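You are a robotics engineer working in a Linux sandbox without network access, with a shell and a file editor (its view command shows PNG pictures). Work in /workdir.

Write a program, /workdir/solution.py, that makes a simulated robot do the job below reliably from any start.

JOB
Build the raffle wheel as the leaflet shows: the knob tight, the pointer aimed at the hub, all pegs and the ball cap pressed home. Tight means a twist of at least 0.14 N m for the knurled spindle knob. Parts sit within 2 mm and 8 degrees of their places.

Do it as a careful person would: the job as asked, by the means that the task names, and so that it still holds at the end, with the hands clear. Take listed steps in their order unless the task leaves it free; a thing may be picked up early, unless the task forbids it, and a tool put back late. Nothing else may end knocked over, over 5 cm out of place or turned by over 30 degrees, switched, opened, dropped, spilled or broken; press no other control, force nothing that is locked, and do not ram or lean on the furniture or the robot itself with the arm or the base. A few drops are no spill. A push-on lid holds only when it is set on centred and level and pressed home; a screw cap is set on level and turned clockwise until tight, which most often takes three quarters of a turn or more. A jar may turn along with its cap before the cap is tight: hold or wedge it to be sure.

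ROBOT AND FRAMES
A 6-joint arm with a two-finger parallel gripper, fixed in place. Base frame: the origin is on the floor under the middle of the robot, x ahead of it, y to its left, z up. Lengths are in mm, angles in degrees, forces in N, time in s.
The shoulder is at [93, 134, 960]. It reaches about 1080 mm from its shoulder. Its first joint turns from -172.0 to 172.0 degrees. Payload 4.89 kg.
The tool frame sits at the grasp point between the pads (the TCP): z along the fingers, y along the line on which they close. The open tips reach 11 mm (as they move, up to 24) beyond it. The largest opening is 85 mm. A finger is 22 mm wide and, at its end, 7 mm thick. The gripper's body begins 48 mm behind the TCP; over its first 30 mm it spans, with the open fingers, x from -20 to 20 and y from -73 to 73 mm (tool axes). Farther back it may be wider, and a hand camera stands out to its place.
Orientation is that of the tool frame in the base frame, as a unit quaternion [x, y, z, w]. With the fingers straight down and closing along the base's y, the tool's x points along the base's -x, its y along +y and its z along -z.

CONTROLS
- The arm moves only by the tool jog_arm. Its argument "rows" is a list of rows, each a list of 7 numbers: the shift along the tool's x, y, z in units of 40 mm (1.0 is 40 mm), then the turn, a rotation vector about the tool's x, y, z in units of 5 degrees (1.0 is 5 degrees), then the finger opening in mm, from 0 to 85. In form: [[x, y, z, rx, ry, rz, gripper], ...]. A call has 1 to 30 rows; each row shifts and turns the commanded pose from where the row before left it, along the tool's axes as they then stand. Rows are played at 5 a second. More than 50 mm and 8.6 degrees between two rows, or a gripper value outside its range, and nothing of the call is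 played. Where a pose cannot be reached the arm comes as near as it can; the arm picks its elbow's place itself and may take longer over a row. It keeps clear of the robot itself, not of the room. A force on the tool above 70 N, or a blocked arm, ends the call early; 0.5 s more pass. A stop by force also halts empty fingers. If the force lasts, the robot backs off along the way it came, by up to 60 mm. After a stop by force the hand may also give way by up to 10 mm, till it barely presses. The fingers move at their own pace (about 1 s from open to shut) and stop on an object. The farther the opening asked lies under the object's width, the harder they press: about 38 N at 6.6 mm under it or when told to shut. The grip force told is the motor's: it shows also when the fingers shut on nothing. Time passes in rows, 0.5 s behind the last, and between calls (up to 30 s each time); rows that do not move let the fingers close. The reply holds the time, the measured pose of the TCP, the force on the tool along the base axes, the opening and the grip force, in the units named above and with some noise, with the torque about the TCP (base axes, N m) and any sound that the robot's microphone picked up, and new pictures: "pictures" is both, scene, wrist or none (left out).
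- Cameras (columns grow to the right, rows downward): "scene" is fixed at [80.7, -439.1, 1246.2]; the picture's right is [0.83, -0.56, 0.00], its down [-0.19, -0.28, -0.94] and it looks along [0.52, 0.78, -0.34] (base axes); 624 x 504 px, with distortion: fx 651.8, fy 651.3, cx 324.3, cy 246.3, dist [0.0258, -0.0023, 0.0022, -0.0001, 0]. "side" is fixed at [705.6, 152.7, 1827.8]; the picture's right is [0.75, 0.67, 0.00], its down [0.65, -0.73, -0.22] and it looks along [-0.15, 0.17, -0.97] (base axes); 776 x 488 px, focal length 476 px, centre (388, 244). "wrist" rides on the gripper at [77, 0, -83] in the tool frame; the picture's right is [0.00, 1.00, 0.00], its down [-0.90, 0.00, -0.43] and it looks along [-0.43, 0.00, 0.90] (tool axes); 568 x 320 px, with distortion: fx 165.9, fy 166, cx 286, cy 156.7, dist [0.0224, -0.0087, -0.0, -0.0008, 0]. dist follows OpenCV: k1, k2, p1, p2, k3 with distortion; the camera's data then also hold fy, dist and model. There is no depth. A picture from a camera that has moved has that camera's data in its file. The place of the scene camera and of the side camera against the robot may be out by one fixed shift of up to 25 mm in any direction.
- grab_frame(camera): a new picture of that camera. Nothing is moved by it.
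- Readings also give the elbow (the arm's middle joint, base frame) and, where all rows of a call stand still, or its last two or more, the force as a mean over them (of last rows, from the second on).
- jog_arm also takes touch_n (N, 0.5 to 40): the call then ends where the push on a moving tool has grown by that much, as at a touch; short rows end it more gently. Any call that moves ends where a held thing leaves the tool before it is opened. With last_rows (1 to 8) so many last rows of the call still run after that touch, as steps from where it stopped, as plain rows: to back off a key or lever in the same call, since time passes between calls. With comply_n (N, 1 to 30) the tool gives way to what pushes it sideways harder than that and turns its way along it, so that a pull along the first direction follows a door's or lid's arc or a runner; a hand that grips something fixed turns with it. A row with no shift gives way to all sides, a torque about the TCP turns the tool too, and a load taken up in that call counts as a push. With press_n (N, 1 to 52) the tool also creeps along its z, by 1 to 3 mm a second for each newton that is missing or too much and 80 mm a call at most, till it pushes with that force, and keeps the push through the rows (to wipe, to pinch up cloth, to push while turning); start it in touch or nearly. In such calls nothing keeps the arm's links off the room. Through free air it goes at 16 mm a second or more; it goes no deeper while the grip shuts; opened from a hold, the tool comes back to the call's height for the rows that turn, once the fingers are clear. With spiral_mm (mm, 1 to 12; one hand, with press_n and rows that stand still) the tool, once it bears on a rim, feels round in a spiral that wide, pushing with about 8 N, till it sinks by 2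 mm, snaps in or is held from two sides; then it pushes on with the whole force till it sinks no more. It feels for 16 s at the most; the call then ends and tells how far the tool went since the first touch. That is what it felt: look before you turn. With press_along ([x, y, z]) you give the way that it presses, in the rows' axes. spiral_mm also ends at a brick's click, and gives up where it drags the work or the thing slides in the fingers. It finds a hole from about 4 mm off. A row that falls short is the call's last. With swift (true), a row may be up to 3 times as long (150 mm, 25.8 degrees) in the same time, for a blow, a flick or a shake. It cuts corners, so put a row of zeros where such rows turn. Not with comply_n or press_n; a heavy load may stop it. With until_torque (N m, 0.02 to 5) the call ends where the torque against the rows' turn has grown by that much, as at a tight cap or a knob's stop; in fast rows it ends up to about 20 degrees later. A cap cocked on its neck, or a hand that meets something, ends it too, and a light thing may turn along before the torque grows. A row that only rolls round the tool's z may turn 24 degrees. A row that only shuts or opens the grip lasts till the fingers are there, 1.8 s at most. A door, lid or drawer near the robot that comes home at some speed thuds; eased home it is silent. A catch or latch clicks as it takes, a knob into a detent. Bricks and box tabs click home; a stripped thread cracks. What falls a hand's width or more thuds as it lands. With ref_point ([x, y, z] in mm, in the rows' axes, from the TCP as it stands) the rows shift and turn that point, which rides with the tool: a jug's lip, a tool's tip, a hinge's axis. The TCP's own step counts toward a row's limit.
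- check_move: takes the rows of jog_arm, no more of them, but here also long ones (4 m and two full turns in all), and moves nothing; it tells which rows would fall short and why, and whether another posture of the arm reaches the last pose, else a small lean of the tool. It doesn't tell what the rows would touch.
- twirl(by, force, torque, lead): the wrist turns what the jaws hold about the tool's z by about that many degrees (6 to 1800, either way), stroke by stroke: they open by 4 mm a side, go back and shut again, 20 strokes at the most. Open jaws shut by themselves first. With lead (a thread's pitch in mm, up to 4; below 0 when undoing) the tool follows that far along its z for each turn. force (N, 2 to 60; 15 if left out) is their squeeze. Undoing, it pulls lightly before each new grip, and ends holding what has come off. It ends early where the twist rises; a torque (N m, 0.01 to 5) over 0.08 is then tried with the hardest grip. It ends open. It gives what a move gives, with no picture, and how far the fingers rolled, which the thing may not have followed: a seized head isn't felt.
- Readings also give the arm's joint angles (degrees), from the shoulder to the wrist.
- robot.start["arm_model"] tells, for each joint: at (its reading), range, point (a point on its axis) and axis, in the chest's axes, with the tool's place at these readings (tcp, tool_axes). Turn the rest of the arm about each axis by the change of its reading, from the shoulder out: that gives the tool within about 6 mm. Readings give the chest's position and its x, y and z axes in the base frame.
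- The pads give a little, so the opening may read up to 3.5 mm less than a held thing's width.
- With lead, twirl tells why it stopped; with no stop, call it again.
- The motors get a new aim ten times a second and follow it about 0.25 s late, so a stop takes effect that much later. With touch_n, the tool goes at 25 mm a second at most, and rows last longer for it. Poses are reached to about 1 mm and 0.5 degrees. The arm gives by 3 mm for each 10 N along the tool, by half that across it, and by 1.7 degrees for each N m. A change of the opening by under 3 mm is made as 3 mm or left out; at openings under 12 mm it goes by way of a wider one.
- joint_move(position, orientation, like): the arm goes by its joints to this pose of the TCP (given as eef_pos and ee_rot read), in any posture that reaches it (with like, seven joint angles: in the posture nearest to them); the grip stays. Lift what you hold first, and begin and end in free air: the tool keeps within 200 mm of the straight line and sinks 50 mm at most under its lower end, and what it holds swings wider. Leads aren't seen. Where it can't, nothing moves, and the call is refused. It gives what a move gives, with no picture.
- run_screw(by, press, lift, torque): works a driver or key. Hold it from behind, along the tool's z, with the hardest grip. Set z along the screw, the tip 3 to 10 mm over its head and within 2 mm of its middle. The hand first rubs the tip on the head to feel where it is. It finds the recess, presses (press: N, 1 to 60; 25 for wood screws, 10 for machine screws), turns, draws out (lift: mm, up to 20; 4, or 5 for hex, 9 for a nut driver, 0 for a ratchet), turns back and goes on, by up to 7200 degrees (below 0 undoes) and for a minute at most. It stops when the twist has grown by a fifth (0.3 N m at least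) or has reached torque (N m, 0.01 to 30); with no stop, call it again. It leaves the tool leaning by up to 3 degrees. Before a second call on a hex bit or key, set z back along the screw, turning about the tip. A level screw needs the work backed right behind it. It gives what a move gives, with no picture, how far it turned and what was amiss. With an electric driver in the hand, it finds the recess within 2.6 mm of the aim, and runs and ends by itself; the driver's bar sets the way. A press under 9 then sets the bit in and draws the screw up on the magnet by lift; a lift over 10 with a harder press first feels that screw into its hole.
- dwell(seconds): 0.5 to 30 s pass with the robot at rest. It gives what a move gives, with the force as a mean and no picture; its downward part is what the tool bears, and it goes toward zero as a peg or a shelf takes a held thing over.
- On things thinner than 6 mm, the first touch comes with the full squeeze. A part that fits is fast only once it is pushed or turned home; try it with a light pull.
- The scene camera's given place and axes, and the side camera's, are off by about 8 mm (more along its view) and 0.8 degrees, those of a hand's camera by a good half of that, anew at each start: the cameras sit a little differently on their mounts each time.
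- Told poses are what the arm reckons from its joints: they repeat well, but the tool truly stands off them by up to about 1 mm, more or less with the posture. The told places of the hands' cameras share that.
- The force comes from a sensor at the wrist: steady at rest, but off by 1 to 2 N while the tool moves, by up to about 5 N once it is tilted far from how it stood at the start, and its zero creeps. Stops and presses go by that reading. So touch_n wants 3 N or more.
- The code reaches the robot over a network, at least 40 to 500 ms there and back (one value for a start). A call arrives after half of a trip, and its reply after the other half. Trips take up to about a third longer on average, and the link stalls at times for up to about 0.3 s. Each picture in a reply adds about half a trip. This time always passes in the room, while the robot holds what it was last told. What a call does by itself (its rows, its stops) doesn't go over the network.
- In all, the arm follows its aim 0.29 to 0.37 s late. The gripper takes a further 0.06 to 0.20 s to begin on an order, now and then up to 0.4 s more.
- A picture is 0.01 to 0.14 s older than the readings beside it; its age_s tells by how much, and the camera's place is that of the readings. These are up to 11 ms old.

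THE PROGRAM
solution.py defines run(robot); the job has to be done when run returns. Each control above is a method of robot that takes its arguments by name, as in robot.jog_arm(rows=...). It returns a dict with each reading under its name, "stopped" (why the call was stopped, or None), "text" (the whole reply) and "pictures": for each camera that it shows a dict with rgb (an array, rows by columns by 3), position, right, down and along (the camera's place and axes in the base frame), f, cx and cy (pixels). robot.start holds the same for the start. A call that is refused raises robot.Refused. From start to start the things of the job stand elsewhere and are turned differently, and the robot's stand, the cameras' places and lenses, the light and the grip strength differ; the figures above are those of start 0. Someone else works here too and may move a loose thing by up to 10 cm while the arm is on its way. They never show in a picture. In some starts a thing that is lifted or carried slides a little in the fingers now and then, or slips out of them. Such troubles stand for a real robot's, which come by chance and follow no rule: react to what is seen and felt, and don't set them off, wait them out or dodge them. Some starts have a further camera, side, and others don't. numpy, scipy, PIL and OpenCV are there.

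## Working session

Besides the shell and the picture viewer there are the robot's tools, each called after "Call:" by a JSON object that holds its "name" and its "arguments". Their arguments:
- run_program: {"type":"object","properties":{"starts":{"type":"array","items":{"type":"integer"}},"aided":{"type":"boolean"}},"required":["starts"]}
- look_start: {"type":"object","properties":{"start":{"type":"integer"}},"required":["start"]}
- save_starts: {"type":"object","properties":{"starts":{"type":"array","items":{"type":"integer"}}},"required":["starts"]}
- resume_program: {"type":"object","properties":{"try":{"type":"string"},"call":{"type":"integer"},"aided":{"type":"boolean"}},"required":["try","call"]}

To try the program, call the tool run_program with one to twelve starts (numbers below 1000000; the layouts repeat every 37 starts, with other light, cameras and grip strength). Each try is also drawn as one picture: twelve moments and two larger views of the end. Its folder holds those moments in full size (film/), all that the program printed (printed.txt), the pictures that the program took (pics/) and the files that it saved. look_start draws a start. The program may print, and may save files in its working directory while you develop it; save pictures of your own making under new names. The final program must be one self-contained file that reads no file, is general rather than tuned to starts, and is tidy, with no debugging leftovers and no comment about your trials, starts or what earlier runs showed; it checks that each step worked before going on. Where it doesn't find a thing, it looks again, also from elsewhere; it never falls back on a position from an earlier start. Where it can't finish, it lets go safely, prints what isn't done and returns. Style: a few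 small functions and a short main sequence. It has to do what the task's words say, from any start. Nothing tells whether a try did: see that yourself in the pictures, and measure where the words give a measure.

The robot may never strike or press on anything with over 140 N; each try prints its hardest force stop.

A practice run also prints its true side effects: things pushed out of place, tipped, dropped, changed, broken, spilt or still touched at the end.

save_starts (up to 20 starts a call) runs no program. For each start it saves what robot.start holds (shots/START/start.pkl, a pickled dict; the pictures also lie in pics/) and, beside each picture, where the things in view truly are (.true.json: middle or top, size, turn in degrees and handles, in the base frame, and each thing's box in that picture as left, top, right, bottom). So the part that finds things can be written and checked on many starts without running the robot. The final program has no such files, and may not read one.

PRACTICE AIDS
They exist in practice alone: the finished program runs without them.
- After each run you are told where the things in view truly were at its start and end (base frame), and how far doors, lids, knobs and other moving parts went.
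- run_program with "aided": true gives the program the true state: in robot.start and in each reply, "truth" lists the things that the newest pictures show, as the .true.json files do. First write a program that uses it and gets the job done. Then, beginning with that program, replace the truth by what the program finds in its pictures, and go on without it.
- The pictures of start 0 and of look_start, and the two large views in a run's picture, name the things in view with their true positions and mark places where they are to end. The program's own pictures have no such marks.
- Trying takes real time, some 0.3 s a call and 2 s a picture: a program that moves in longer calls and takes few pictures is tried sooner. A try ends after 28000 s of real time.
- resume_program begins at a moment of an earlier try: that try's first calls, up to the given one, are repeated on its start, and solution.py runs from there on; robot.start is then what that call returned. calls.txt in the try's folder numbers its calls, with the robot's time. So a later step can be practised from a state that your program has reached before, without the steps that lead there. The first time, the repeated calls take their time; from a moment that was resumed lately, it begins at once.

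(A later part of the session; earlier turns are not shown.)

Call:
{"name": "resume_program", "arguments": {"try": "008_start9", "call": 89, "aided": true}}

```text
start 9: the program crashed; ended at 386 s after 85 calls; force stops 0; side effects: none; picture: runs/009_start9/film.png
truly, at the start (base frame, mm): raffle wheel base middle [450.0, 490.0, 790.0], turned 0.0 degrees; brass thrust collar middle [790.0, 387.0, 755.0], turned 116.0 degrees; number wheel middle [111.0, 457.0, 766.0], turned 13.0 degrees; blue fibre washer middle [876.0, 545.0, 752.0], turned 80.0 degrees; green pillar middle [726.0, 394.0, 765.0], turned 19.0 degrees; brass pointer middle [702.0, 332.0, 755.0], turned -166.0 degrees; knurled spindle knob middle [777.0, 293.0, 760.0], turned 116.0 degrees; wheel peg middle [649.0, 415.0, 756.0], turned -150.0 degrees; wheel peg middle [710.0, 445.0, 756.0], turned -130.0 degrees; wheel peg middle [796.0, 461.0, 756.0], turned 48.0 degrees; wheel peg middle [941.0, 564.0, 756.0], turned 119.0 degrees; wheel peg middle [671.0, 555.0, 772.0], turned 0.0 degrees; wheel peg middle [717.0, 555.0, 772.0], turned 0.0 degrees; wheel peg middle [763.0, 555.0, 772.0], turned 0.0 degrees; wheel peg middle [882.0, 478.0, 756.0], turned 91.0 degrees; wheel peg middle [671.0, 601.0, 772.0], turned 0.0 degrees
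truly, at the end (base frame, mm): raffle wheel base middle [450.0, 490.0, 790.0], turned 0.0 degrees; brass thrust collar middle [425.0, 489.0, 776.0], turned 116.0 degrees; number wheel middle [425.0, 490.0, 797.0], turned 1.0 degrees; blue fibre washer middle [424.0, 490.0, 815.0], turned 92.0 degrees; green pillar middle [726.0, 394.0, 765.0], turned 19.0 degrees; brass pointer middle [702.0, 332.0, 755.0], turned -166.0 degrees; knurled spindle knob middle [425.0, 490.0, 829.0], turned 146.0 degrees; wheel peg middle [649.0, 415.0, 756.0], turned -150.0 degrees; wheel peg middle [710.0, 445.0, 756.0], turned -130.0 degrees; wheel peg middle [796.0, 461.0, 756.0], turned 48.0 degrees; wheel peg middle [941.0, 564.0, 756.0], turned 119.0 degrees; wheel peg middle [495.0, 421.0, 801.0], turned 10.0 degrees; wheel peg middle [638.0, 498.0, 756.0], turned 160.0 degrees; wheel peg middle [763.0, 555.0, 772.0], turned 0.0 degrees; wheel peg middle [882.0, 478.0, 756.0], turned 91.0 degrees; wheel peg middle [671.0, 601.0, 772.0], turned 0.0 degrees
([495.0, 421.0, 801.0], 10.0, 0, [784.0, 817.0])]
z 2.1 t 364.7 [519.91 464.1  834.98] F [0.0, 1.1, -0.3] T [-0.16, -0.01, 0.01] w 0.0 32.1  {}
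z 0.6 t 365.8 [520.31 464.1  833.68] F [-0.2, 1.0, 0.3] T [-0.16, -0.02, 0.0] w 0.0 31.8  {}
z -0.7 t 366.9 [520.11 463.79 831.99] F [0.1, 1.2, -0.1] T [-0.2, -0.01, 0.01] w 0.0 32.3  {}
z -2.4 t 367.9 [520.11 463.99 830.29] F [0.0, 1.0, -0.4] T [-0.16, -0.02, 0.01] w 0.0 32.3  {}
z -4.1 t 369.0 [519.91 463.89 828.99] F [0.3, 0.8, -0.2] T [-0.12, 0.03, 0.01] w 0.0 32.3  {}
z -5.4 t 370.1 [520.02 463.99 827.49] F [0.2, 0.8, -0.2] T [-0.16, 0.02, 0.02] w 0.0 32.5  {}
z -6.9 t 371.2 [519.92 463.99 825.69] F [0.3, 0.6, -0.3] T [-0.09, 0.05, 0.01] w 0.0 32.3  {}
z -8.7 t 372.2 [519.92 464.09 824.29] F [0.3, 0.8, 0.0] T [-0.14, 0.04, 0.03] w 0.0 32.0  {}
z -10.1 t 373.3 [520.11 464.09 822.9 ] F [-0.1, 0.8, -0.4] T [-0.12, -0.01, 0.01] w 0.0 32.1  {}
z -11.5 t 374.4 [520.01 463.89 821.9 ] F [-0.1, 0.6, -0.3] T [-0.09, -0.03, 0.01] w 0.0 32.4  {}
z -12.5 t 375.4 [520.11 463.99 819.9 ] F [0.4, 0.8, 0.0] T [-0.11, 0.05, 0.01] w 0.0 31.7  {}
z -14.5 t 376.5 [520.01 463.69 818.6 ] F [0.5, 0.8, 0.4] T [-0.12, 0.07, 0.02] w 0.0 32.2  {}
z -15.8 t 377.6 [520.11 463.99 816.9 ] F [0.1, 0.9, -0.2] T [-0.15, 0.0, 0.02] w 0.0 32.3  {}
z -17.5 t 378.6 [520.11 463.89 816.31] F [0.3, 1.0, 0.6] T [-0.17, -0.03, 0.03] w 0.0 32.4  {}
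   TRUE [([495.0, 421.0, 800.0], 10.0, 1, [783.0, 816.0])]
relax t 380.0 [519.92 463.99 823.29] F [-0.4, 0.2, -0.7] T [-0.06, -0.07, 0.0] w 0.0 32.2  {}
   TRUE [([495.0, 421.0, 801.0], 10.0, 0, [784.0, 817.0])]
   TRUE [([425.0, 490.0, 797.0], 1.0, 0, [781.0, 813.0])]
Traceback (most recent call last):
  File "solution.py", line 9, in run
    a.fingers(35); R=down(30); a.hop([xy[0]+25,xy[1]+15,835],R,880); v=a.view('peg'); g=fit([v],lambda x,v:ring([*x[:2],788.8],5.45),xy,(2.5,1.5,1))
                               ~~~~~^^^^^^^^^^^^^^^^^^^^^^^^^^^^^^^
  File "/workdir/dev/x0.py", line 16, in hop
    s.jmove(np.array([*p[:2],max(z,p[2])]),R); s.move(p+[0,0,5],R); s.move(p,R)
    ~~~~~~~^^^^^^^^^^^^^^^^^^^^^^^^^^^^^^^^^^
  File "/workdir/dev/lib0.py", line 77, in jmove
    assert q1 is not None,('unreachable',p)
           ^^^^^^^^^^^^^^
AssertionError: ('unreachable', array([788. , 568.6, 880. ]))
```

```bash
cd /workdir; cat runs/009_*/printed.txt | cut -c1-220; tail -1 runs/009_*/calls.txt
```

```text
fit [670.58 553.17] 0.14
peg t 308.9 [670.7  552.68 798.05] F [-0.16, 1.13, 0.14] T [-0.17, -0.03, 0.04] w 12.0 39.8  {}
fit [424.82 488.23 793.17  15.78] 0.17
tip-h [0.3  0.58 2.82] h [495.06 419.88 793.17]
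   TRUE [([497.0, 421.0, 813.0], 10.0, 0, [796.0, 830.0])]
z 2.8 t 320.1 [495.32 419.77 836.04] F [-0.2, 0.9, 0.1] T [-0.14, -0.04, 0.02] w 12.0 40.2  {}
z 0.6 t 321.1 [495.31 419.77 835.04] F [-0.5, 1.1, -0.1] T [-0.17, -0.07, 0.0] w 12.0 40.4  {}
z -0.4 t 322.2 [495.32 419.97 833.64] F [-0.5, 1.4, 1.7] T [-0.15, -0.04, 0.02] w 12.0 39.8  {}
z -1.8 t 323.3 [495.21 420.07 832.34] F [-1.4, 1.8, 2.1] T [-0.12, -0.05, 0.02] w 12.0 39.6  {}
z -3.1 t 324.4 [495.21 420.27 832.04] F [-1.4, 1.8, 4.2] T [-0.12, -0.04, 0.02] w 12.0 39.8  {}
z -3.4 t 325.5 [494.61 420.37 831.45] F [-1.2, 2.3, 5.8] T [-0.08, 0.02, 0.0] w 12.0 39.7  {}
z -4.0 t 326.5 [495.01 420.67 831.34] F [-2.8, 3.2, 8.5] T [-0.05, 0.06, 0.02] w 12.0 39.6  {}
z -4.1 t 327.6 [495.11 420.77 831.24] F [-2.7, 3.6, 10.7] T [-0.03, 0.06, 0.01] w 12.0 40.1  {}
z -4.2 t 328.7 [495.31 420.97 831.14] F [-3.6, 3.1, 15.3] T [-0.03, 0.03, 0.02] w 12.0 39.6  {}
z -4.3 t 329.7 [494.41 420.67 827.24] F [-1.6, 2.3, 9.7] T [-0.05, 0.07, 0.03] w 12.0 40.1  {}
z -8.2 t 330.8 [495.11 420.87 826.44] F [-2.7, 3.3, 12.1] T [-0.06, 0.1, 0.04] w 12.0 39.5  {}
z -9.0 t 331.9 [494.91 420.97 823.05] F [-1.7, 3.6, 7.6] T [-0.01, 0.12, 0.0] w 12.0 39.5  {'heard': 'snap'}
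z -12.4 t 332.9 [494.61 420.67 822.94] F [-1.9, 3.4, 10.2] T [0.0, 0.15, 0.0] w 12.0 39.8  {}
z -12.5 t 334.0 [494.6  420.57 822.74] F [-2.4, 3.3, 14.2] T [0.01, 0.19, 0.03] w 12.0 39.7  {}
   TRUE [([496.0, 422.0, 798.0], 10.0, 1, [781.0, 814.0])]
relax t 335.4 [494.12 419.87 824.54] F [-1.5, 2.9, 0.1] T [-0.12, 0.07, 0.01] w 12.0 40.1  {}
   TRUE [([495.0, 421.0, 801.0], 10.0, 0, [784.0, 817.0])]
   TRUE [([425.0, 490.0, 797.0], 1.0, 0, [781.0, 813.0])]
fit [716.7  553.22] 0.07
peg t 353.8 [715.97 552.9  797.29] F [0.33, 0.87, 0.11] T [-0.13, 0.01, 0.02] w 12.0 40.4  {}
fit [424.43 488.34 792.86  15.84] 0.16
tip-h [-0.08  0.42  2.12] h [520.43 464.13 792.86]
   TRUE [([495.0, 421.0, 801.0], 10.0, 0, [784.0, 817.0])]
z 2.1 t 364.7 [519.91 464.1  834.98] F [0.0, 1.1, -0.3] T [-0.16, -0.01, 0.01] w 0.0 32.1  {}
z 0.6 t 365.8 [520.31 464.1  833.68] F [-0.2, 1.0, 0.3] T [-0.16, -0.02, 0.0] w 0.0 31.8  {}
z -0.7 t 366.9 [520.11 463.79 831.99] F [0.1, 1.2, -0.1] T [-0.2, -0.01, 0.01] w 0.0 32.3  {}
z -2.4 t 367.9 [520.11 463.99 830.29] F [0.0, 1.0, -0.4] T [-0.16, -0.02, 0.01] w 0.0 32.3  {}
z -4.1 t 369.0 [519.91 463.89 828.99] F [0.3, 0.8, -0.2] T [-0.12, 0.03, 0.01] w 0.0 32.3  {}
z -5.4 t 370.1 [520.02 463.99 827.49] F [0.2, 0.8, -0.2] T [-0.16, 0.02, 0.02] w 0.0 32.5  {}
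z -6.9 t 371.2 [519.92 463.99 825.69] F [0.3, 0.6, -0.3] T [-0.09, 0.05, 0.01] w 0.0 32.3  {}
z -8.7 t 372.2 [519.92 464.09 824.29] F [0.3, 0.8, 0.0] T [-0.14, 0.04, 0.03] w 0.0 32.0  {}
z -10.1 t 373.3 [520.11 464.09 822.9 ] F [-0.1, 0.8, -0.4] T [-0.12, -0.01, 0.01] w 0.0 32.1  {}
z -11.5 t 374.4 [520.01 463.89 821.9 ] F [-0.1, 0.6, -0.3] T [-0.09, -0.03, 0.01] w 0.0 32.4  {}
z -12.5 t 375.4 [520.11 463.99 819.9 ] F [0.4, 0.8, 0.0] T [-0.11, 0.05, 0.01] w 0.0 31.7  {}
z -14.5 t 376.5 [520.01 463.69 818.6 ] F [0.5, 0.8, 0.4] T [-0.12, 0.07, 0.02] w 0.0 32.2  {}
z -15.8 t 377.6 [520.11 463.99 816.9 ] F [0.1, 0.9, -0.2] T [-0.15, 0.0, 0.02] w 0.0 32.3  {}
z -17.5 t 378.6 [520.11 463.89 816.31] F [0.3, 1.0, 0.6] T [-0.17, -0.03, 0.03] w 0.0 32.4  {}
   TRUE [([495.0, 421.0, 800.0], 10.0, 1, [783.0, 816.0])]
relax t 380.0 [519.92 463.99 823.29] F [-0.4, 0.2, -0.7] T [-0.06, -0.07, 0.0] w 0.0 32.2  {}
   TRUE [([495.0, 421.0, 801.0], 10.0, 0, [784.0, 817.0])]
   TRUE [([425.0, 490.0, 797.0], 1.0, 0, [781.0, 813.0])]
Traceback (most recent call last):
  File "solution.py", line 9, in run
    a.fingers(35); R=down(30); a.hop([xy[0]+25,xy[1]+15,835],R,880); v=a.view('peg'); g=fit([v],lambda x,v:ring([*x[:2],788.8],5.45),xy,(2.5,1.5,1))
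                               ~~~~~^^^^^^^^^^^^^^^^^^^^^^^^^^^^^^^
  File "/workdir/dev/x0.py", line 16, in hop
    s.jmove(np.array([*p[:2],max(z,p[2])]),R); s.move(p+[0,0,5],R); s.move(p,R)
    ~~~~~~~^^^^^^^^^^^^^^^^^^^^^^^^^^^^^^^^^^
  File "/workdir/dev/lib0.py", line 77, in jmove
    assert q1 is not None,('unreachable',p)
           ^^^^^^^^^^^^^^
AssertionError: ('unreachable', array([788. , 568.6, 880. ]))
174 385.9 s jog_arm
```

```bash
cd /workdir; ls; ls runs; cat dev/lib0.py
```

```text
dev
pics
runs
shots
solution.py
start0
003_start9
004_start9
005_start9
006_start9
007_start9
008_start9
009_start9
import numpy as np, pickle, time, os
from scipy.spatial.transform import Rotation as Rot
UP=np.array([0,0,1.])
def unit(v):
    v=np.asarray(v,float); return v/np.linalg.norm(v)
def turn(axis,deg): return Rot.from_rotvec(unit(axis)*np.radians(deg)).as_matrix()
def down(yaw): return turn(UP,yaw)@np.diag([-1.,1,-1])
def pitched(yaw,pitch):
    "tool leaning; pitch>0: fingers point along heading yaw (away from the camera side)"
    return down(yaw)@turn([0,1,0],-pitch)
class Arm:
    def __init__(s,robot):
        s.r=robot; s.log=[]; s.take(robot.start); s.grip=min(85.,robot.start['width']); s.cp,s.cR=s.p.copy(),s.R.copy()
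    def take(s,rep):
        s.last=rep
        s.p=np.array(rep['eef_pos'],float); s.R=Rot.from_quat(rep['ee_rot']).as_matrix()
        return rep
    def rows(s,p,R,step=45,ang=8,p0=None,R0=None):
        p0=s.p if p0 is None else p0; R0=s.R if R0 is None else R0
        rv=Rot.from_matrix(R0.T@R).as_rotvec(degrees=True); d=np.asarray(p)-p0
        n=int(max(1,np.ceil(np.linalg.norm(d)/step),np.ceil(np.linalg.norm(rv)/ang)))
        out=[]
        for i in range(n):
            Ri=R0@Rot.from_rotvec(rv*i/n,degrees=True).as_matrix()
            out.append([*(Ri.T@d/n/40),*(rv/n/5),s.grip])
        return out
    def jog(s,rows,**k):
        rows=[[float(x) for x in r] for r in rows]
        for r in rows:
            s.cp=s.cp+s.cR@np.array(r[:3])*40; s.cR=s.cR@Rot.from_rotvec(np.array(r[3:6])*5,degrees=True).as_matrix()
        return s.take(s.r.jog_arm(rows=rows,**k))
    def move(s,p,R=None,step=45,ang=8,**k):
        R=s.R if R is None else R
        rows=s.rows(p,R,step,ang)
        while rows:
            rep=s.jog(rows[:30],**k); rows=rows[30:]
            if rep['stopped']: break
        return rep
    def still(s,n=2,**k): return s.jog([[0]*6+[s.grip]]*n,**k)
    def fingers(s,w,n=1):
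        s.grip=w; return s.still(n)
    def show(s,tag):
        r=s.last; print(tag,'t',r['time_s'],r['eef_pos'],r['ee_rot'],'F',r['force'],'T',r['ft_torque'],'w',r['width'],r['gripper_force'],r['stopped'],{k:v for k,v in r.items() if k not in ('time_s','eef_pos','ee_rot','force','ft_torque','width','gripper_force','stopped','text','pictures','joint angles','elbow','chest position','chest axes','truth','arm_model')})
    def shot(s,tag,cam='wrist'):
        rep=s.r.grab_frame(camera=cam)
        s.log.append((tag,rep,{'cp':s.cp,'cR':s.cR,**{k:v for k,v in s.last.items() if k!='pictures'}})); return rep
    def save(s): pickle.dump(s.log,open('log.pkl','wb'))
    def look(s,target,R,dist,tag):
        cam=np.array([77,0,-83.]); al=unit([-0.43,0,0.9])
        s.move(np.asarray(target)-R@(cam+al*dist),R); s.still(1); s.show(tag); return s.shot(tag)
def things(rep,name): return [t for t in rep['truth'] if t['name']==name]
ORIGIN=np.array([60.,0,960]); L1,L2,D4,D5,D6=425.,392.,134.,100.,242.1
LO=np.array([-170,-95,2,-66,-170,-175.]); HI=np.array([170,112,164,273,170,175.])
def fk(q):
    q1,q2,q3,q4,q5,q6=np.radians(q)
    r=np.array([np.cos(q1),np.sin(q1),0]); n=np.cross(UP,r); ph=q2+q3-q4
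    w=np.cos(ph)*r-np.sin(ph)*UP; d=-np.sin(ph)*r-np.cos(ph)*UP
    z=np.sin(q5)*d+np.cos(q5)*n
    p=ORIGIN+L1*(np.sin(q2)*r+np.cos(q2)*UP)+L2*(np.sin(q2+q3)*r+np.cos(q2+q3)*UP)+D4*n+D5*w+D6*z
    x=-w*np.cos(q6)+np.cross(z,-w)*np.sin(q6)
    return p,np.column_stack([x,np.cross(z,x),z])
def ik(p,R):
    z=R[:,2]; c=np.asarray(p)-ORIGIN-D6*z; h=np.hypot(c[0],c[1])
    if h<D4+50: return None
    q1=np.arctan2(c[1],c[0])-np.arcsin(D4/h)
    r=np.array([np.cos(q1),np.sin(q1),0]); n=np.cross(UP,r)
    q5=np.arccos(z@n); ph=np.arctan2(-z@r,-z[2]); w=np.cos(ph)*r-np.sin(ph)*UP
    e=c-D5*w; a,b=e@r,e[2]; cs=(a*a+b*b-L1**2-L2**2)/(2*L1*L2)
    if abs(cs)>1: return None
    q3=np.arccos(cs); q2=np.arctan2(a,b)-np.arctan2(L2*np.sin(q3),L1+L2*cs)
    q6=np.arctan2(R[:,0]@np.cross(z,-w),R[:,0]@-w)
    q=np.degrees([q1,q2,q3,q2+q3-ph,q5,q6])
    return q if (q>LO+4).all() and (q<HI-4).all() else None
def jmove(s,p,R,**k):
    q0,q1=ik(s.p,s.R),ik(p,R)
    if q0 is None: q0=np.delete(s.last['joint angles'],2)
    assert q1 is not None,('unreachable',p)
    n=int(max(1,np.ceil(np.abs(q1-q0).max()/7.5),np.ceil(np.linalg.norm(p-s.p)/40)))
    rows=[];p0,R0=s.p,s.R
    for t in np.arange(1,n+1)/n:
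        pi,Ri=fk(q0+(q1-q0)*t); pi[2]=max(pi[2],s.p[2]+(p[2]-s.p[2])*t) if t<1 else p[2]
        rows+=s.rows(pi,Ri,48,8.4,p0,R0); p0,R0=pi,Ri
    while rows:
        rep=s.jog(rows[:30],**k); rows=rows[30:]
        if rep['stopped']: break
    return s.move(p,R)
Arm.jmove=jmove
CAM=np.array([77,0,-83.])
def lean(yaw,tilt):
    "camera side opposite to heading yaw; tilt>0 lowers the camera (fingers point along the heading)"
    return down(yaw)@turn([0,1,0],-tilt)
```

```bash
cd /workdir; cat dev/vis0.py; cat dev/x0.py; cat solution.py; cat dev/ld.py; cat dev/mont.py
```

```text
import numpy as np, cv2
from scipy.spatial.transform import Rotation as Rot
from scipy.optimize import least_squares
from lib0 import *
class View:
    mount=np.zeros(6)
    def __init__(s,p):
        s.rgb=p['rgb'].astype(np.float32); s.C0=Rot.from_matrix(np.column_stack([p['right'],p['down'],p['along']])).as_matrix(); s.o0=np.array(p['position'],float)
        s.f=np.array([p['f'],p.get('fy',p['f'])]); s.c=np.array([p['cx'],p['cy']]); s.k=np.array(p.get('dist',np.zeros(5)),float); s.set(View.mount if p['f']<300 else np.zeros(6))
    def set(s,m):
        s.o=s.o0+s.C0@m[:3]; s.C=s.C0@Rot.from_rotvec(m[3:6],degrees=True).as_matrix(); return s
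    def project(s,P):
        q=(np.asarray(P,float)-s.o)@s.C; z=np.maximum(q[...,2],1); x,y=q[...,0]/z,q[...,1]/z
        r2=np.minimum(x*x+y*y,5); k1,k2,p1,p2,k3=s.k; g=1+k1*r2+k2*r2**2+k3*r2**3
        return np.stack([x*g+2*p1*x*y+p2*(r2+2*x*x),y*g+p1*(r2+2*y*y)+2*p2*x*y],-1)*s.f+s.c
    def ray(s,uv):
        K=np.array([[s.f[0],0,s.c[0]],[0,s.f[1],s.c[1]],[0,0,1]]); x=cv2.undistortPoints(np.array([[uv]],float),K,s.k)[0,0]
        return unit(s.C@[*x,1])
    def at(s,uv,z): d=s.ray(uv); return s.o+d*(z-s.o[2])/d[2]
    def sample(s,uv,img=None):
        uv=uv.astype(np.float32); return cv2.remap(s.rgb if img is None else img,uv[...,0],uv[...,1],cv2.INTER_CUBIC)
    def plane(s,o,ex,ey,w,h,res):
        X,Y=np.meshgrid(np.arange(-w,w+1e-6,res),np.arange(h,-h-1e-6,-res))
        return s.sample(s.project(np.asarray(o)+X[...,None]*np.asarray(ex)+Y[...,None]*np.asarray(ey)))
    def edges(s,seg,reach):
        a,b=s.project(seg[:,0]),s.project(seg[:,1]); t=b-a; t/=np.linalg.norm(t,axis=1)[:,None]+1e-9; n=t[:,::-1]*[1,-1]
        d=np.arange(-reach-.75,reach+.76,.25); c=s.sample(a[:,None]+n[:,None]*d[None,:,None])
        g=np.linalg.norm(c[:,4:]-c[:,:-4],axis=2); d=d[2:-2]; i=g[:,1:-1].argmax(1)+1; j=np.arange(len(i))
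        l,m,r=g[j,i-1],g[j,i],g[j,i+1]; off=d[i]+.125*(l-r)/np.minimum(l-2*m+r,-1e-6)
        ok=(m>=l)&(m>=r)&(m>8)&(a>4).all(1)&(a<np.array(s.rgb.shape[1::-1])-5).all(1)
        return a+n*off[:,None],n,ok
def ring(c,r,n=24,R=np.eye(3)):
    a=np.arange(n)[:,None]*2*np.pi/n+[0,.01]
    return np.asarray(c)+r*np.stack([np.cos(a),np.sin(a),0*a],-1)@R.T
def line(a,b,n=8):
    t=((np.arange(n)+.5)/n)[:,None]+[0,.01]
    return np.asarray(a,float)+t[...,None]*(np.asarray(b,float)-a)
def draw(v,segs,box=None,k=6):
    uv=v.project(np.concatenate(segs)[:,0]); 
    lo=np.maximum(uv.min(0)-8,0).astype(int) if box is None else np.array(box[:2]); hi=(uv.max(0)+8).astype(int) if box is None else np.array(box[2:])
    im=cv2.resize(v.rgb[lo[1]:hi[1],lo[0]:hi[0],::-1],None,fx=k,fy=k,interpolation=cv2.INTER_CUBIC).clip(0,255).astype(np.uint8)
    for p in (uv-lo+.5)*k-.5: cv2.circle(im,tuple(np.round(p).astype(int)),1,(255,255,0),-1)
    return im
def wheelseg(x,Rh=98,rh=3.3,rim=True):
    R=Rot.from_rotvec([*x[4:6],0],degrees=True).as_matrix()@turn(UP,x[3]) if len(x)>4 else turn(UP,x[3]); out=[]
    for k in range(12):
        d=turn(UP,30*k)[:,0]; out+=[line(35*d,92*d,10),ring(Rh*d,rh,8)]
    if rim: out.append(ring([0,0,0],110,96,turn(UP,1.8)))
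    return np.concatenate(out)@R.T+x[:3]
def calib(V,x0,Rh=98,verbose=False):
    x=np.array([*x0,0,0,0,0,0,0.])
    for reach in (8,6,4,2,1.5,1.5):
        E=[v.set(x[4:]).edges(wheelseg(x[:4],Rh),reach) for v in V]
        def res(x):
            S=wheelseg(x[:4],Rh)[:,0]
            return np.concatenate([((v.set(x[4:]).project(S)-m)*n).sum(1)[ok] for v,(m,n,ok) in zip(V,E)])
        r=least_squares(res,x,loss='cauchy',f_scale=reach/6); x=r.x
    if verbose: print(x.round(2),np.median(np.abs(r.fun)))
    View.mount=x[4:]; [v.set(x[4:]) for v in V]
    return x
import sys; sys.path.insert(0,'/workdir/dev')
from lib0 import *; from vis0 import *
np.set_printoptions(suppress=True,linewidth=200,precision=2)
X=np.array([-2.61,-3.43,0.74,0.27,-0.57,0.08]); DQ=np.array([0.12,-0.11,0.18,0.37,0.32,0])
class A(Arm):
    def take(s,rep):
        Arm.take(s,rep); q=np.delete(rep['joint angles'],2); p,R=fk(q); p1,R1=fk(q+DQ); s.D=R1@R.T; s.t=p1-s.D@p
        s.p=s.D@s.p+s.t; s.R=s.D@s.R; return rep
    def view(s,tag):
        v=View(s.shot(tag)['pictures']['wrist']).set(X); v.o=s.D@v.o+s.t; v.C=s.D@v.C; return v
    def show(s,tag):
        r=s.last; print(tag,'t',r['time_s'],s.p,'F',r.get('mean force',r['force']),'T',r['ft_torque'],'w',r['width'],r['gripper_force'],(r['stopped'] or '')[:110],{k:v for k,v in r.items() if k not in ('time_s','eef_pos','ee_rot','force','ft_torque','width','gripper_force','stopped','text','pictures','joint angles','elbow','chest position','chest axes','truth','arm_model','mean force') and 'joints allow' not in k and 'stop' not in k})
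    def hop(s,p,R,z=880):
        p=np.array(p,float)
        if s.p[2]<z-3: s.move([*s.p[:2],z])
        s.jmove(np.array([*p[:2],max(z,p[2])]),R); s.move(p+[0,0,5],R); s.move(p,R)
    def tell(s,name):
        r=s.shot('tell'); print('   TRUE',[(t['centre'],t['yaw'],t['tilt'],t['foot_top_z']) for t in r['truth'] if name in t['name'] and np.linalg.norm(np.array(t['centre'])[:2]-s.p[:2])<(60 if 'peg' in name else 999)])
    def sink(s,d,n,tag):
        for i in range(n): s.jog([[*(s.R.T@[0,0,-d/40]),0,0,0,s.grip]]); s.show(tag)
def fit(V,model,x,reaches=(4,2.5,1.5,1.2)):
    x=np.array(x,float)
    for reach in reaches:
        E=[v.edges(model(x,v),reach) for v in V]
        r=least_squares(lambda x:np.concatenate([((v.project(model(x,v)[:,0])-m)*n).sum(1)[ok] for v,(m,n,ok) in zip(V,E)]),x,loss='cauchy',f_scale=reach/5); x=r.x
    print('fit',x,np.median(np.abs(r.fun)).round(2)); return x
SP=np.array([424.8,488.75]); PO=np.array([574.5,488.65])

def locate(a):
    b=things(a.shot('t'),'raffle wheel base')[0]; R=down(40); S=np.array(b['centre'])+turn(UP,b['yaw'])@[-25,0,0]
    a.hop([S[0]+20,S[1]+17,900],R,900); v=a.view('base'); b=things(a.log[-1][1],'raffle wheel base')[0]; S=np.array(b['centre'])+turn(UP,b['yaw'])@[-25,0,0]
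    S=fit([v],lambda x,v:ring([*x[:2],829.6],3),S[:2]+[0,-1.2],(2,1.5,1)); return S,S+turn(UP,b['yaw'])[:2,0]*149.8
import sys; sys.path.insert(0,'/workdir/dev')
from x0 import *
def hole(a,w,k):
    v=a.view('wheel'); w=fit([v],lambda x,v:wheelseg(x,98,2.75),w,(6,4,2,1.5)); return w,w[:3]+98*turn(UP,w[3]+30*k)[:,0]
def run(robot):
    a=A(robot); w=np.array([424.8,488.7,792.5,16])
    try:
        for n,(xy,k,err) in enumerate([([671,553.6],10,0),([717,553.6],11,1.0),([763,553.6],0,2.0)]):
            a.fingers(35); R=down(30); a.hop([xy[0]+25,xy[1]+15,835],R,880); v=a.view('peg'); g=fit([v],lambda x,v:ring([*x[:2],788.8],5.45),xy,(2.5,1.5,1))
            a.hop([*g,798],R,835); a.fingers(0); a.show('peg'); off=a.R.T@(np.array([*g,755.8])-a.p); a.shot('held')
            R=down(40); h=w[:3]+98*turn(UP,w[3]+30*k)[:,0]; a.hop(h+[0,0,30]-R@off,R,880); w,h=hole(a,w,k); h=h+err*turn(UP,w[3]+30*k)[:,0]
            a.move(h+[0,0,6]-R@off,R); a.move(h+[0,0,2]-R@off,R); print('tip-h',a.p+a.R@off-h,'h',h); a.tell('peg')
            for i in range(14):
                a.sink(1.5,1,'z %.1f'%(a.p+a.R@off-h)[2])
                if a.last['force'][2]>(40 if n<2 else 15): break
            a.tell('peg')
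            if n==2:
                a.move(h+[0,0,6]-R@off,R); a.move(h+[0,0,1]-R@off,R); a.still(3,press_n=35,spiral_mm=4); print(a.last['text']); a.show('spiral'); a.tell('peg')
            a.sink(-8,1,'relax'); a.fingers(30); a.move(a.p+[0,0,40]); a.tell('peg'); a.tell('number')
    finally:
        a.save()
import pickle,cv2,numpy as np,sys,glob
sys.path.insert(0,'/workdir/dev')
from mont import mont
def load(run): return pickle.load(open(glob.glob(f'/workdir/runs/{run:03d}_*/log.pkl')[0],'rb'))
def pic(e): return list(e[1]['pictures'].values())[0]
def bgr(e): return np.ascontiguousarray(pic(e)['rgb'][...,::-1])
import cv2,sys,numpy as np
def mont(files,cols,out,scale=1,labels=None):
    ims=[cv2.imread(f) if isinstance(f,str) else f for f in files]
    h=max(i.shape[0] for i in ims);w=max(i.shape[1] for i in ims)
    rows=(len(ims)+cols-1)//cols
    M=np.zeros((rows*h,cols*w,3),np.uint8)
    for k,i in enumerate(ims):
        i=i.copy()
        if labels: cv2.putText(i,str(labels[k]),(4,18),0,0.6,(0,255,0),2)
        M[k//cols*h:k//cols*h+i.shape[0],k%cols*w:k%cols*w+i.shape[1]]=i
    if scale!=1: M=cv2.resize(M,None,fx=scale,fy=scale,interpolation=cv2.INTER_AREA if scale<1 else cv2.INTER_CUBIC)
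    cv2.imwrite(out,M)
if __name__=='__main__':
    mont(sys.argv[4:],int(sys.argv[2]),sys.argv[1],float(sys.argv[3]),[f.split('/')[-1] for f in sys.argv[4:]])
```

```bash
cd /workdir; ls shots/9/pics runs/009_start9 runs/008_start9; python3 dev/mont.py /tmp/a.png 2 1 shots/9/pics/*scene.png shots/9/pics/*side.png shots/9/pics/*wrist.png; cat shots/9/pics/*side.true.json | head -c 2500
```

```text
runs/008_start9:
calls.txt
film
film.png
log.pkl
pics
printed.txt
solution.py

runs/009_start9:
calls.txt
film
film.png
log.pkl
pics
printed.txt
solution.py

shots/9/pics:
000_scene.json
000_scene.png
000_scene.true.json
000_side.json
000_side.png
000_side.true.json
000_wrist.json
000_wrist.png
000_wrist.true.json
{"time_s": 0.0, "things": [{"name": "raffle wheel base", "centre": [450.0, 490.0, 790.0], "size": [310.0, 250.0, 80.0], "yaw": 0.0, "tilt": 0, "foot_top_z": [750.0, 830.0], "box": [249, 128, 447, 286]}, {"name": "brass thrust collar", "centre": [790.0, 387.0, 755.0], "size": [32.0, 32.0, 10.0], "yaw": 116.0, "tilt": 0, "foot_top_z": [750.0, 760.0], "box": [540, 271, 561, 291]}, {"name": "number wheel", "centre": [111.0, 457.0, 766.0], "size": [220.0, 220.0, 32.0], "yaw": 13.0, "tilt": 0, "foot_top_z": [750.0, 782.0], "box": [84, 148, 214, 275]}, {"name": "blue fibre washer", "centre": [876.0, 545.0, 752.0], "size": [30.0, 30.0, 5.0], "yaw": 80.0, "tilt": 0, "foot_top_z": [750.0, 755.0], "box": [595, 184, 613, 202]}, {"name": "green pillar", "centre": [726.0, 394.0, 765.0], "size": [26.0, 26.0, 30.0], "yaw": 19.0, "tilt": 0, "foot_top_z": [750.0, 780.0], "box": [501, 262, 524, 283]}, {"name": "brass pointer", "centre": [702.0, 332.0, 755.0], "size": [49.0, 26.0, 10.0], "yaw": -166.0, "tilt": 0, "foot_top_z": [750.0, 760.0], "box": [479, 302, 511, 321]}, {"name": "knurled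 spindle knob", "centre": [777.0, 293.0, 760.0], "size": [30.0, 30.0, 20.0], "yaw": 116.0, "tilt": 0, "foot_top_z": [750.0, 770.0], "box": [532, 327, 552, 347]}, {"name": "wheel peg", "centre": [649.0, 415.0, 756.0], "size": [12.0, 12.0, 33.0], "yaw": -150.0, "tilt": 90, "foot_top_z": [750.0, 762.0], "box": [457, 251, 476, 264]}, {"name": "wheel peg", "centre": [710.0, 445.0, 756.0], "size": [12.0, 12.0, 33.0], "yaw": -130.0, "tilt": 90, "foot_top_z": [750.0, 762.0], "box": [496, 234, 512, 251]}, {"name": "wheel peg", "centre": [796.0, 461.0, 756.0], "size": [12.0, 12.0, 33.0], "yaw": 48.0, "tilt": 90, "foot_top_z": [750.0, 762.0], "box": [546, 230, 563, 246]}, {"name": "wheel peg", "centre": [941.0, 564.0, 756.0], "size": [12.0, 12.0, 33.0], "yaw": 119.0, "tilt": 90, "foot_top_z": [750.0, 762.0], "box": [636, 175, 650, 194]}, {"name": "wheel peg", "centre": [671.0, 555.0, 772.0], "size": [12.0, 12.0, 33.0], "yaw": 0.0, "tilt": 0, "foot_top_z": [756.0, 789.0], "box": [480, 169, 489, 180]}, {"name": "wheel peg", "centre": [717.0, 555.0, 772.0], "size": [12.0, 12.0, 33.0], "yaw": 0.0, "tilt": 0, "foot_top_z": [756.0, 789.0], "box": [507, 171, 517, 182]}, {"name": "wheel peg", "centre": [763.0, 555.0, 772.0], "size": [12.0, 12.0, 33.0], "yaw": 0.0, "tilt": 0, "foot_top_z": [756.0, 789.0], "box": [535, 173, 545, 184]}, {"name": "wheel peg", "centre": [882.0, 478.0, 756.0], "size": [12.0, 12.0, 3
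```

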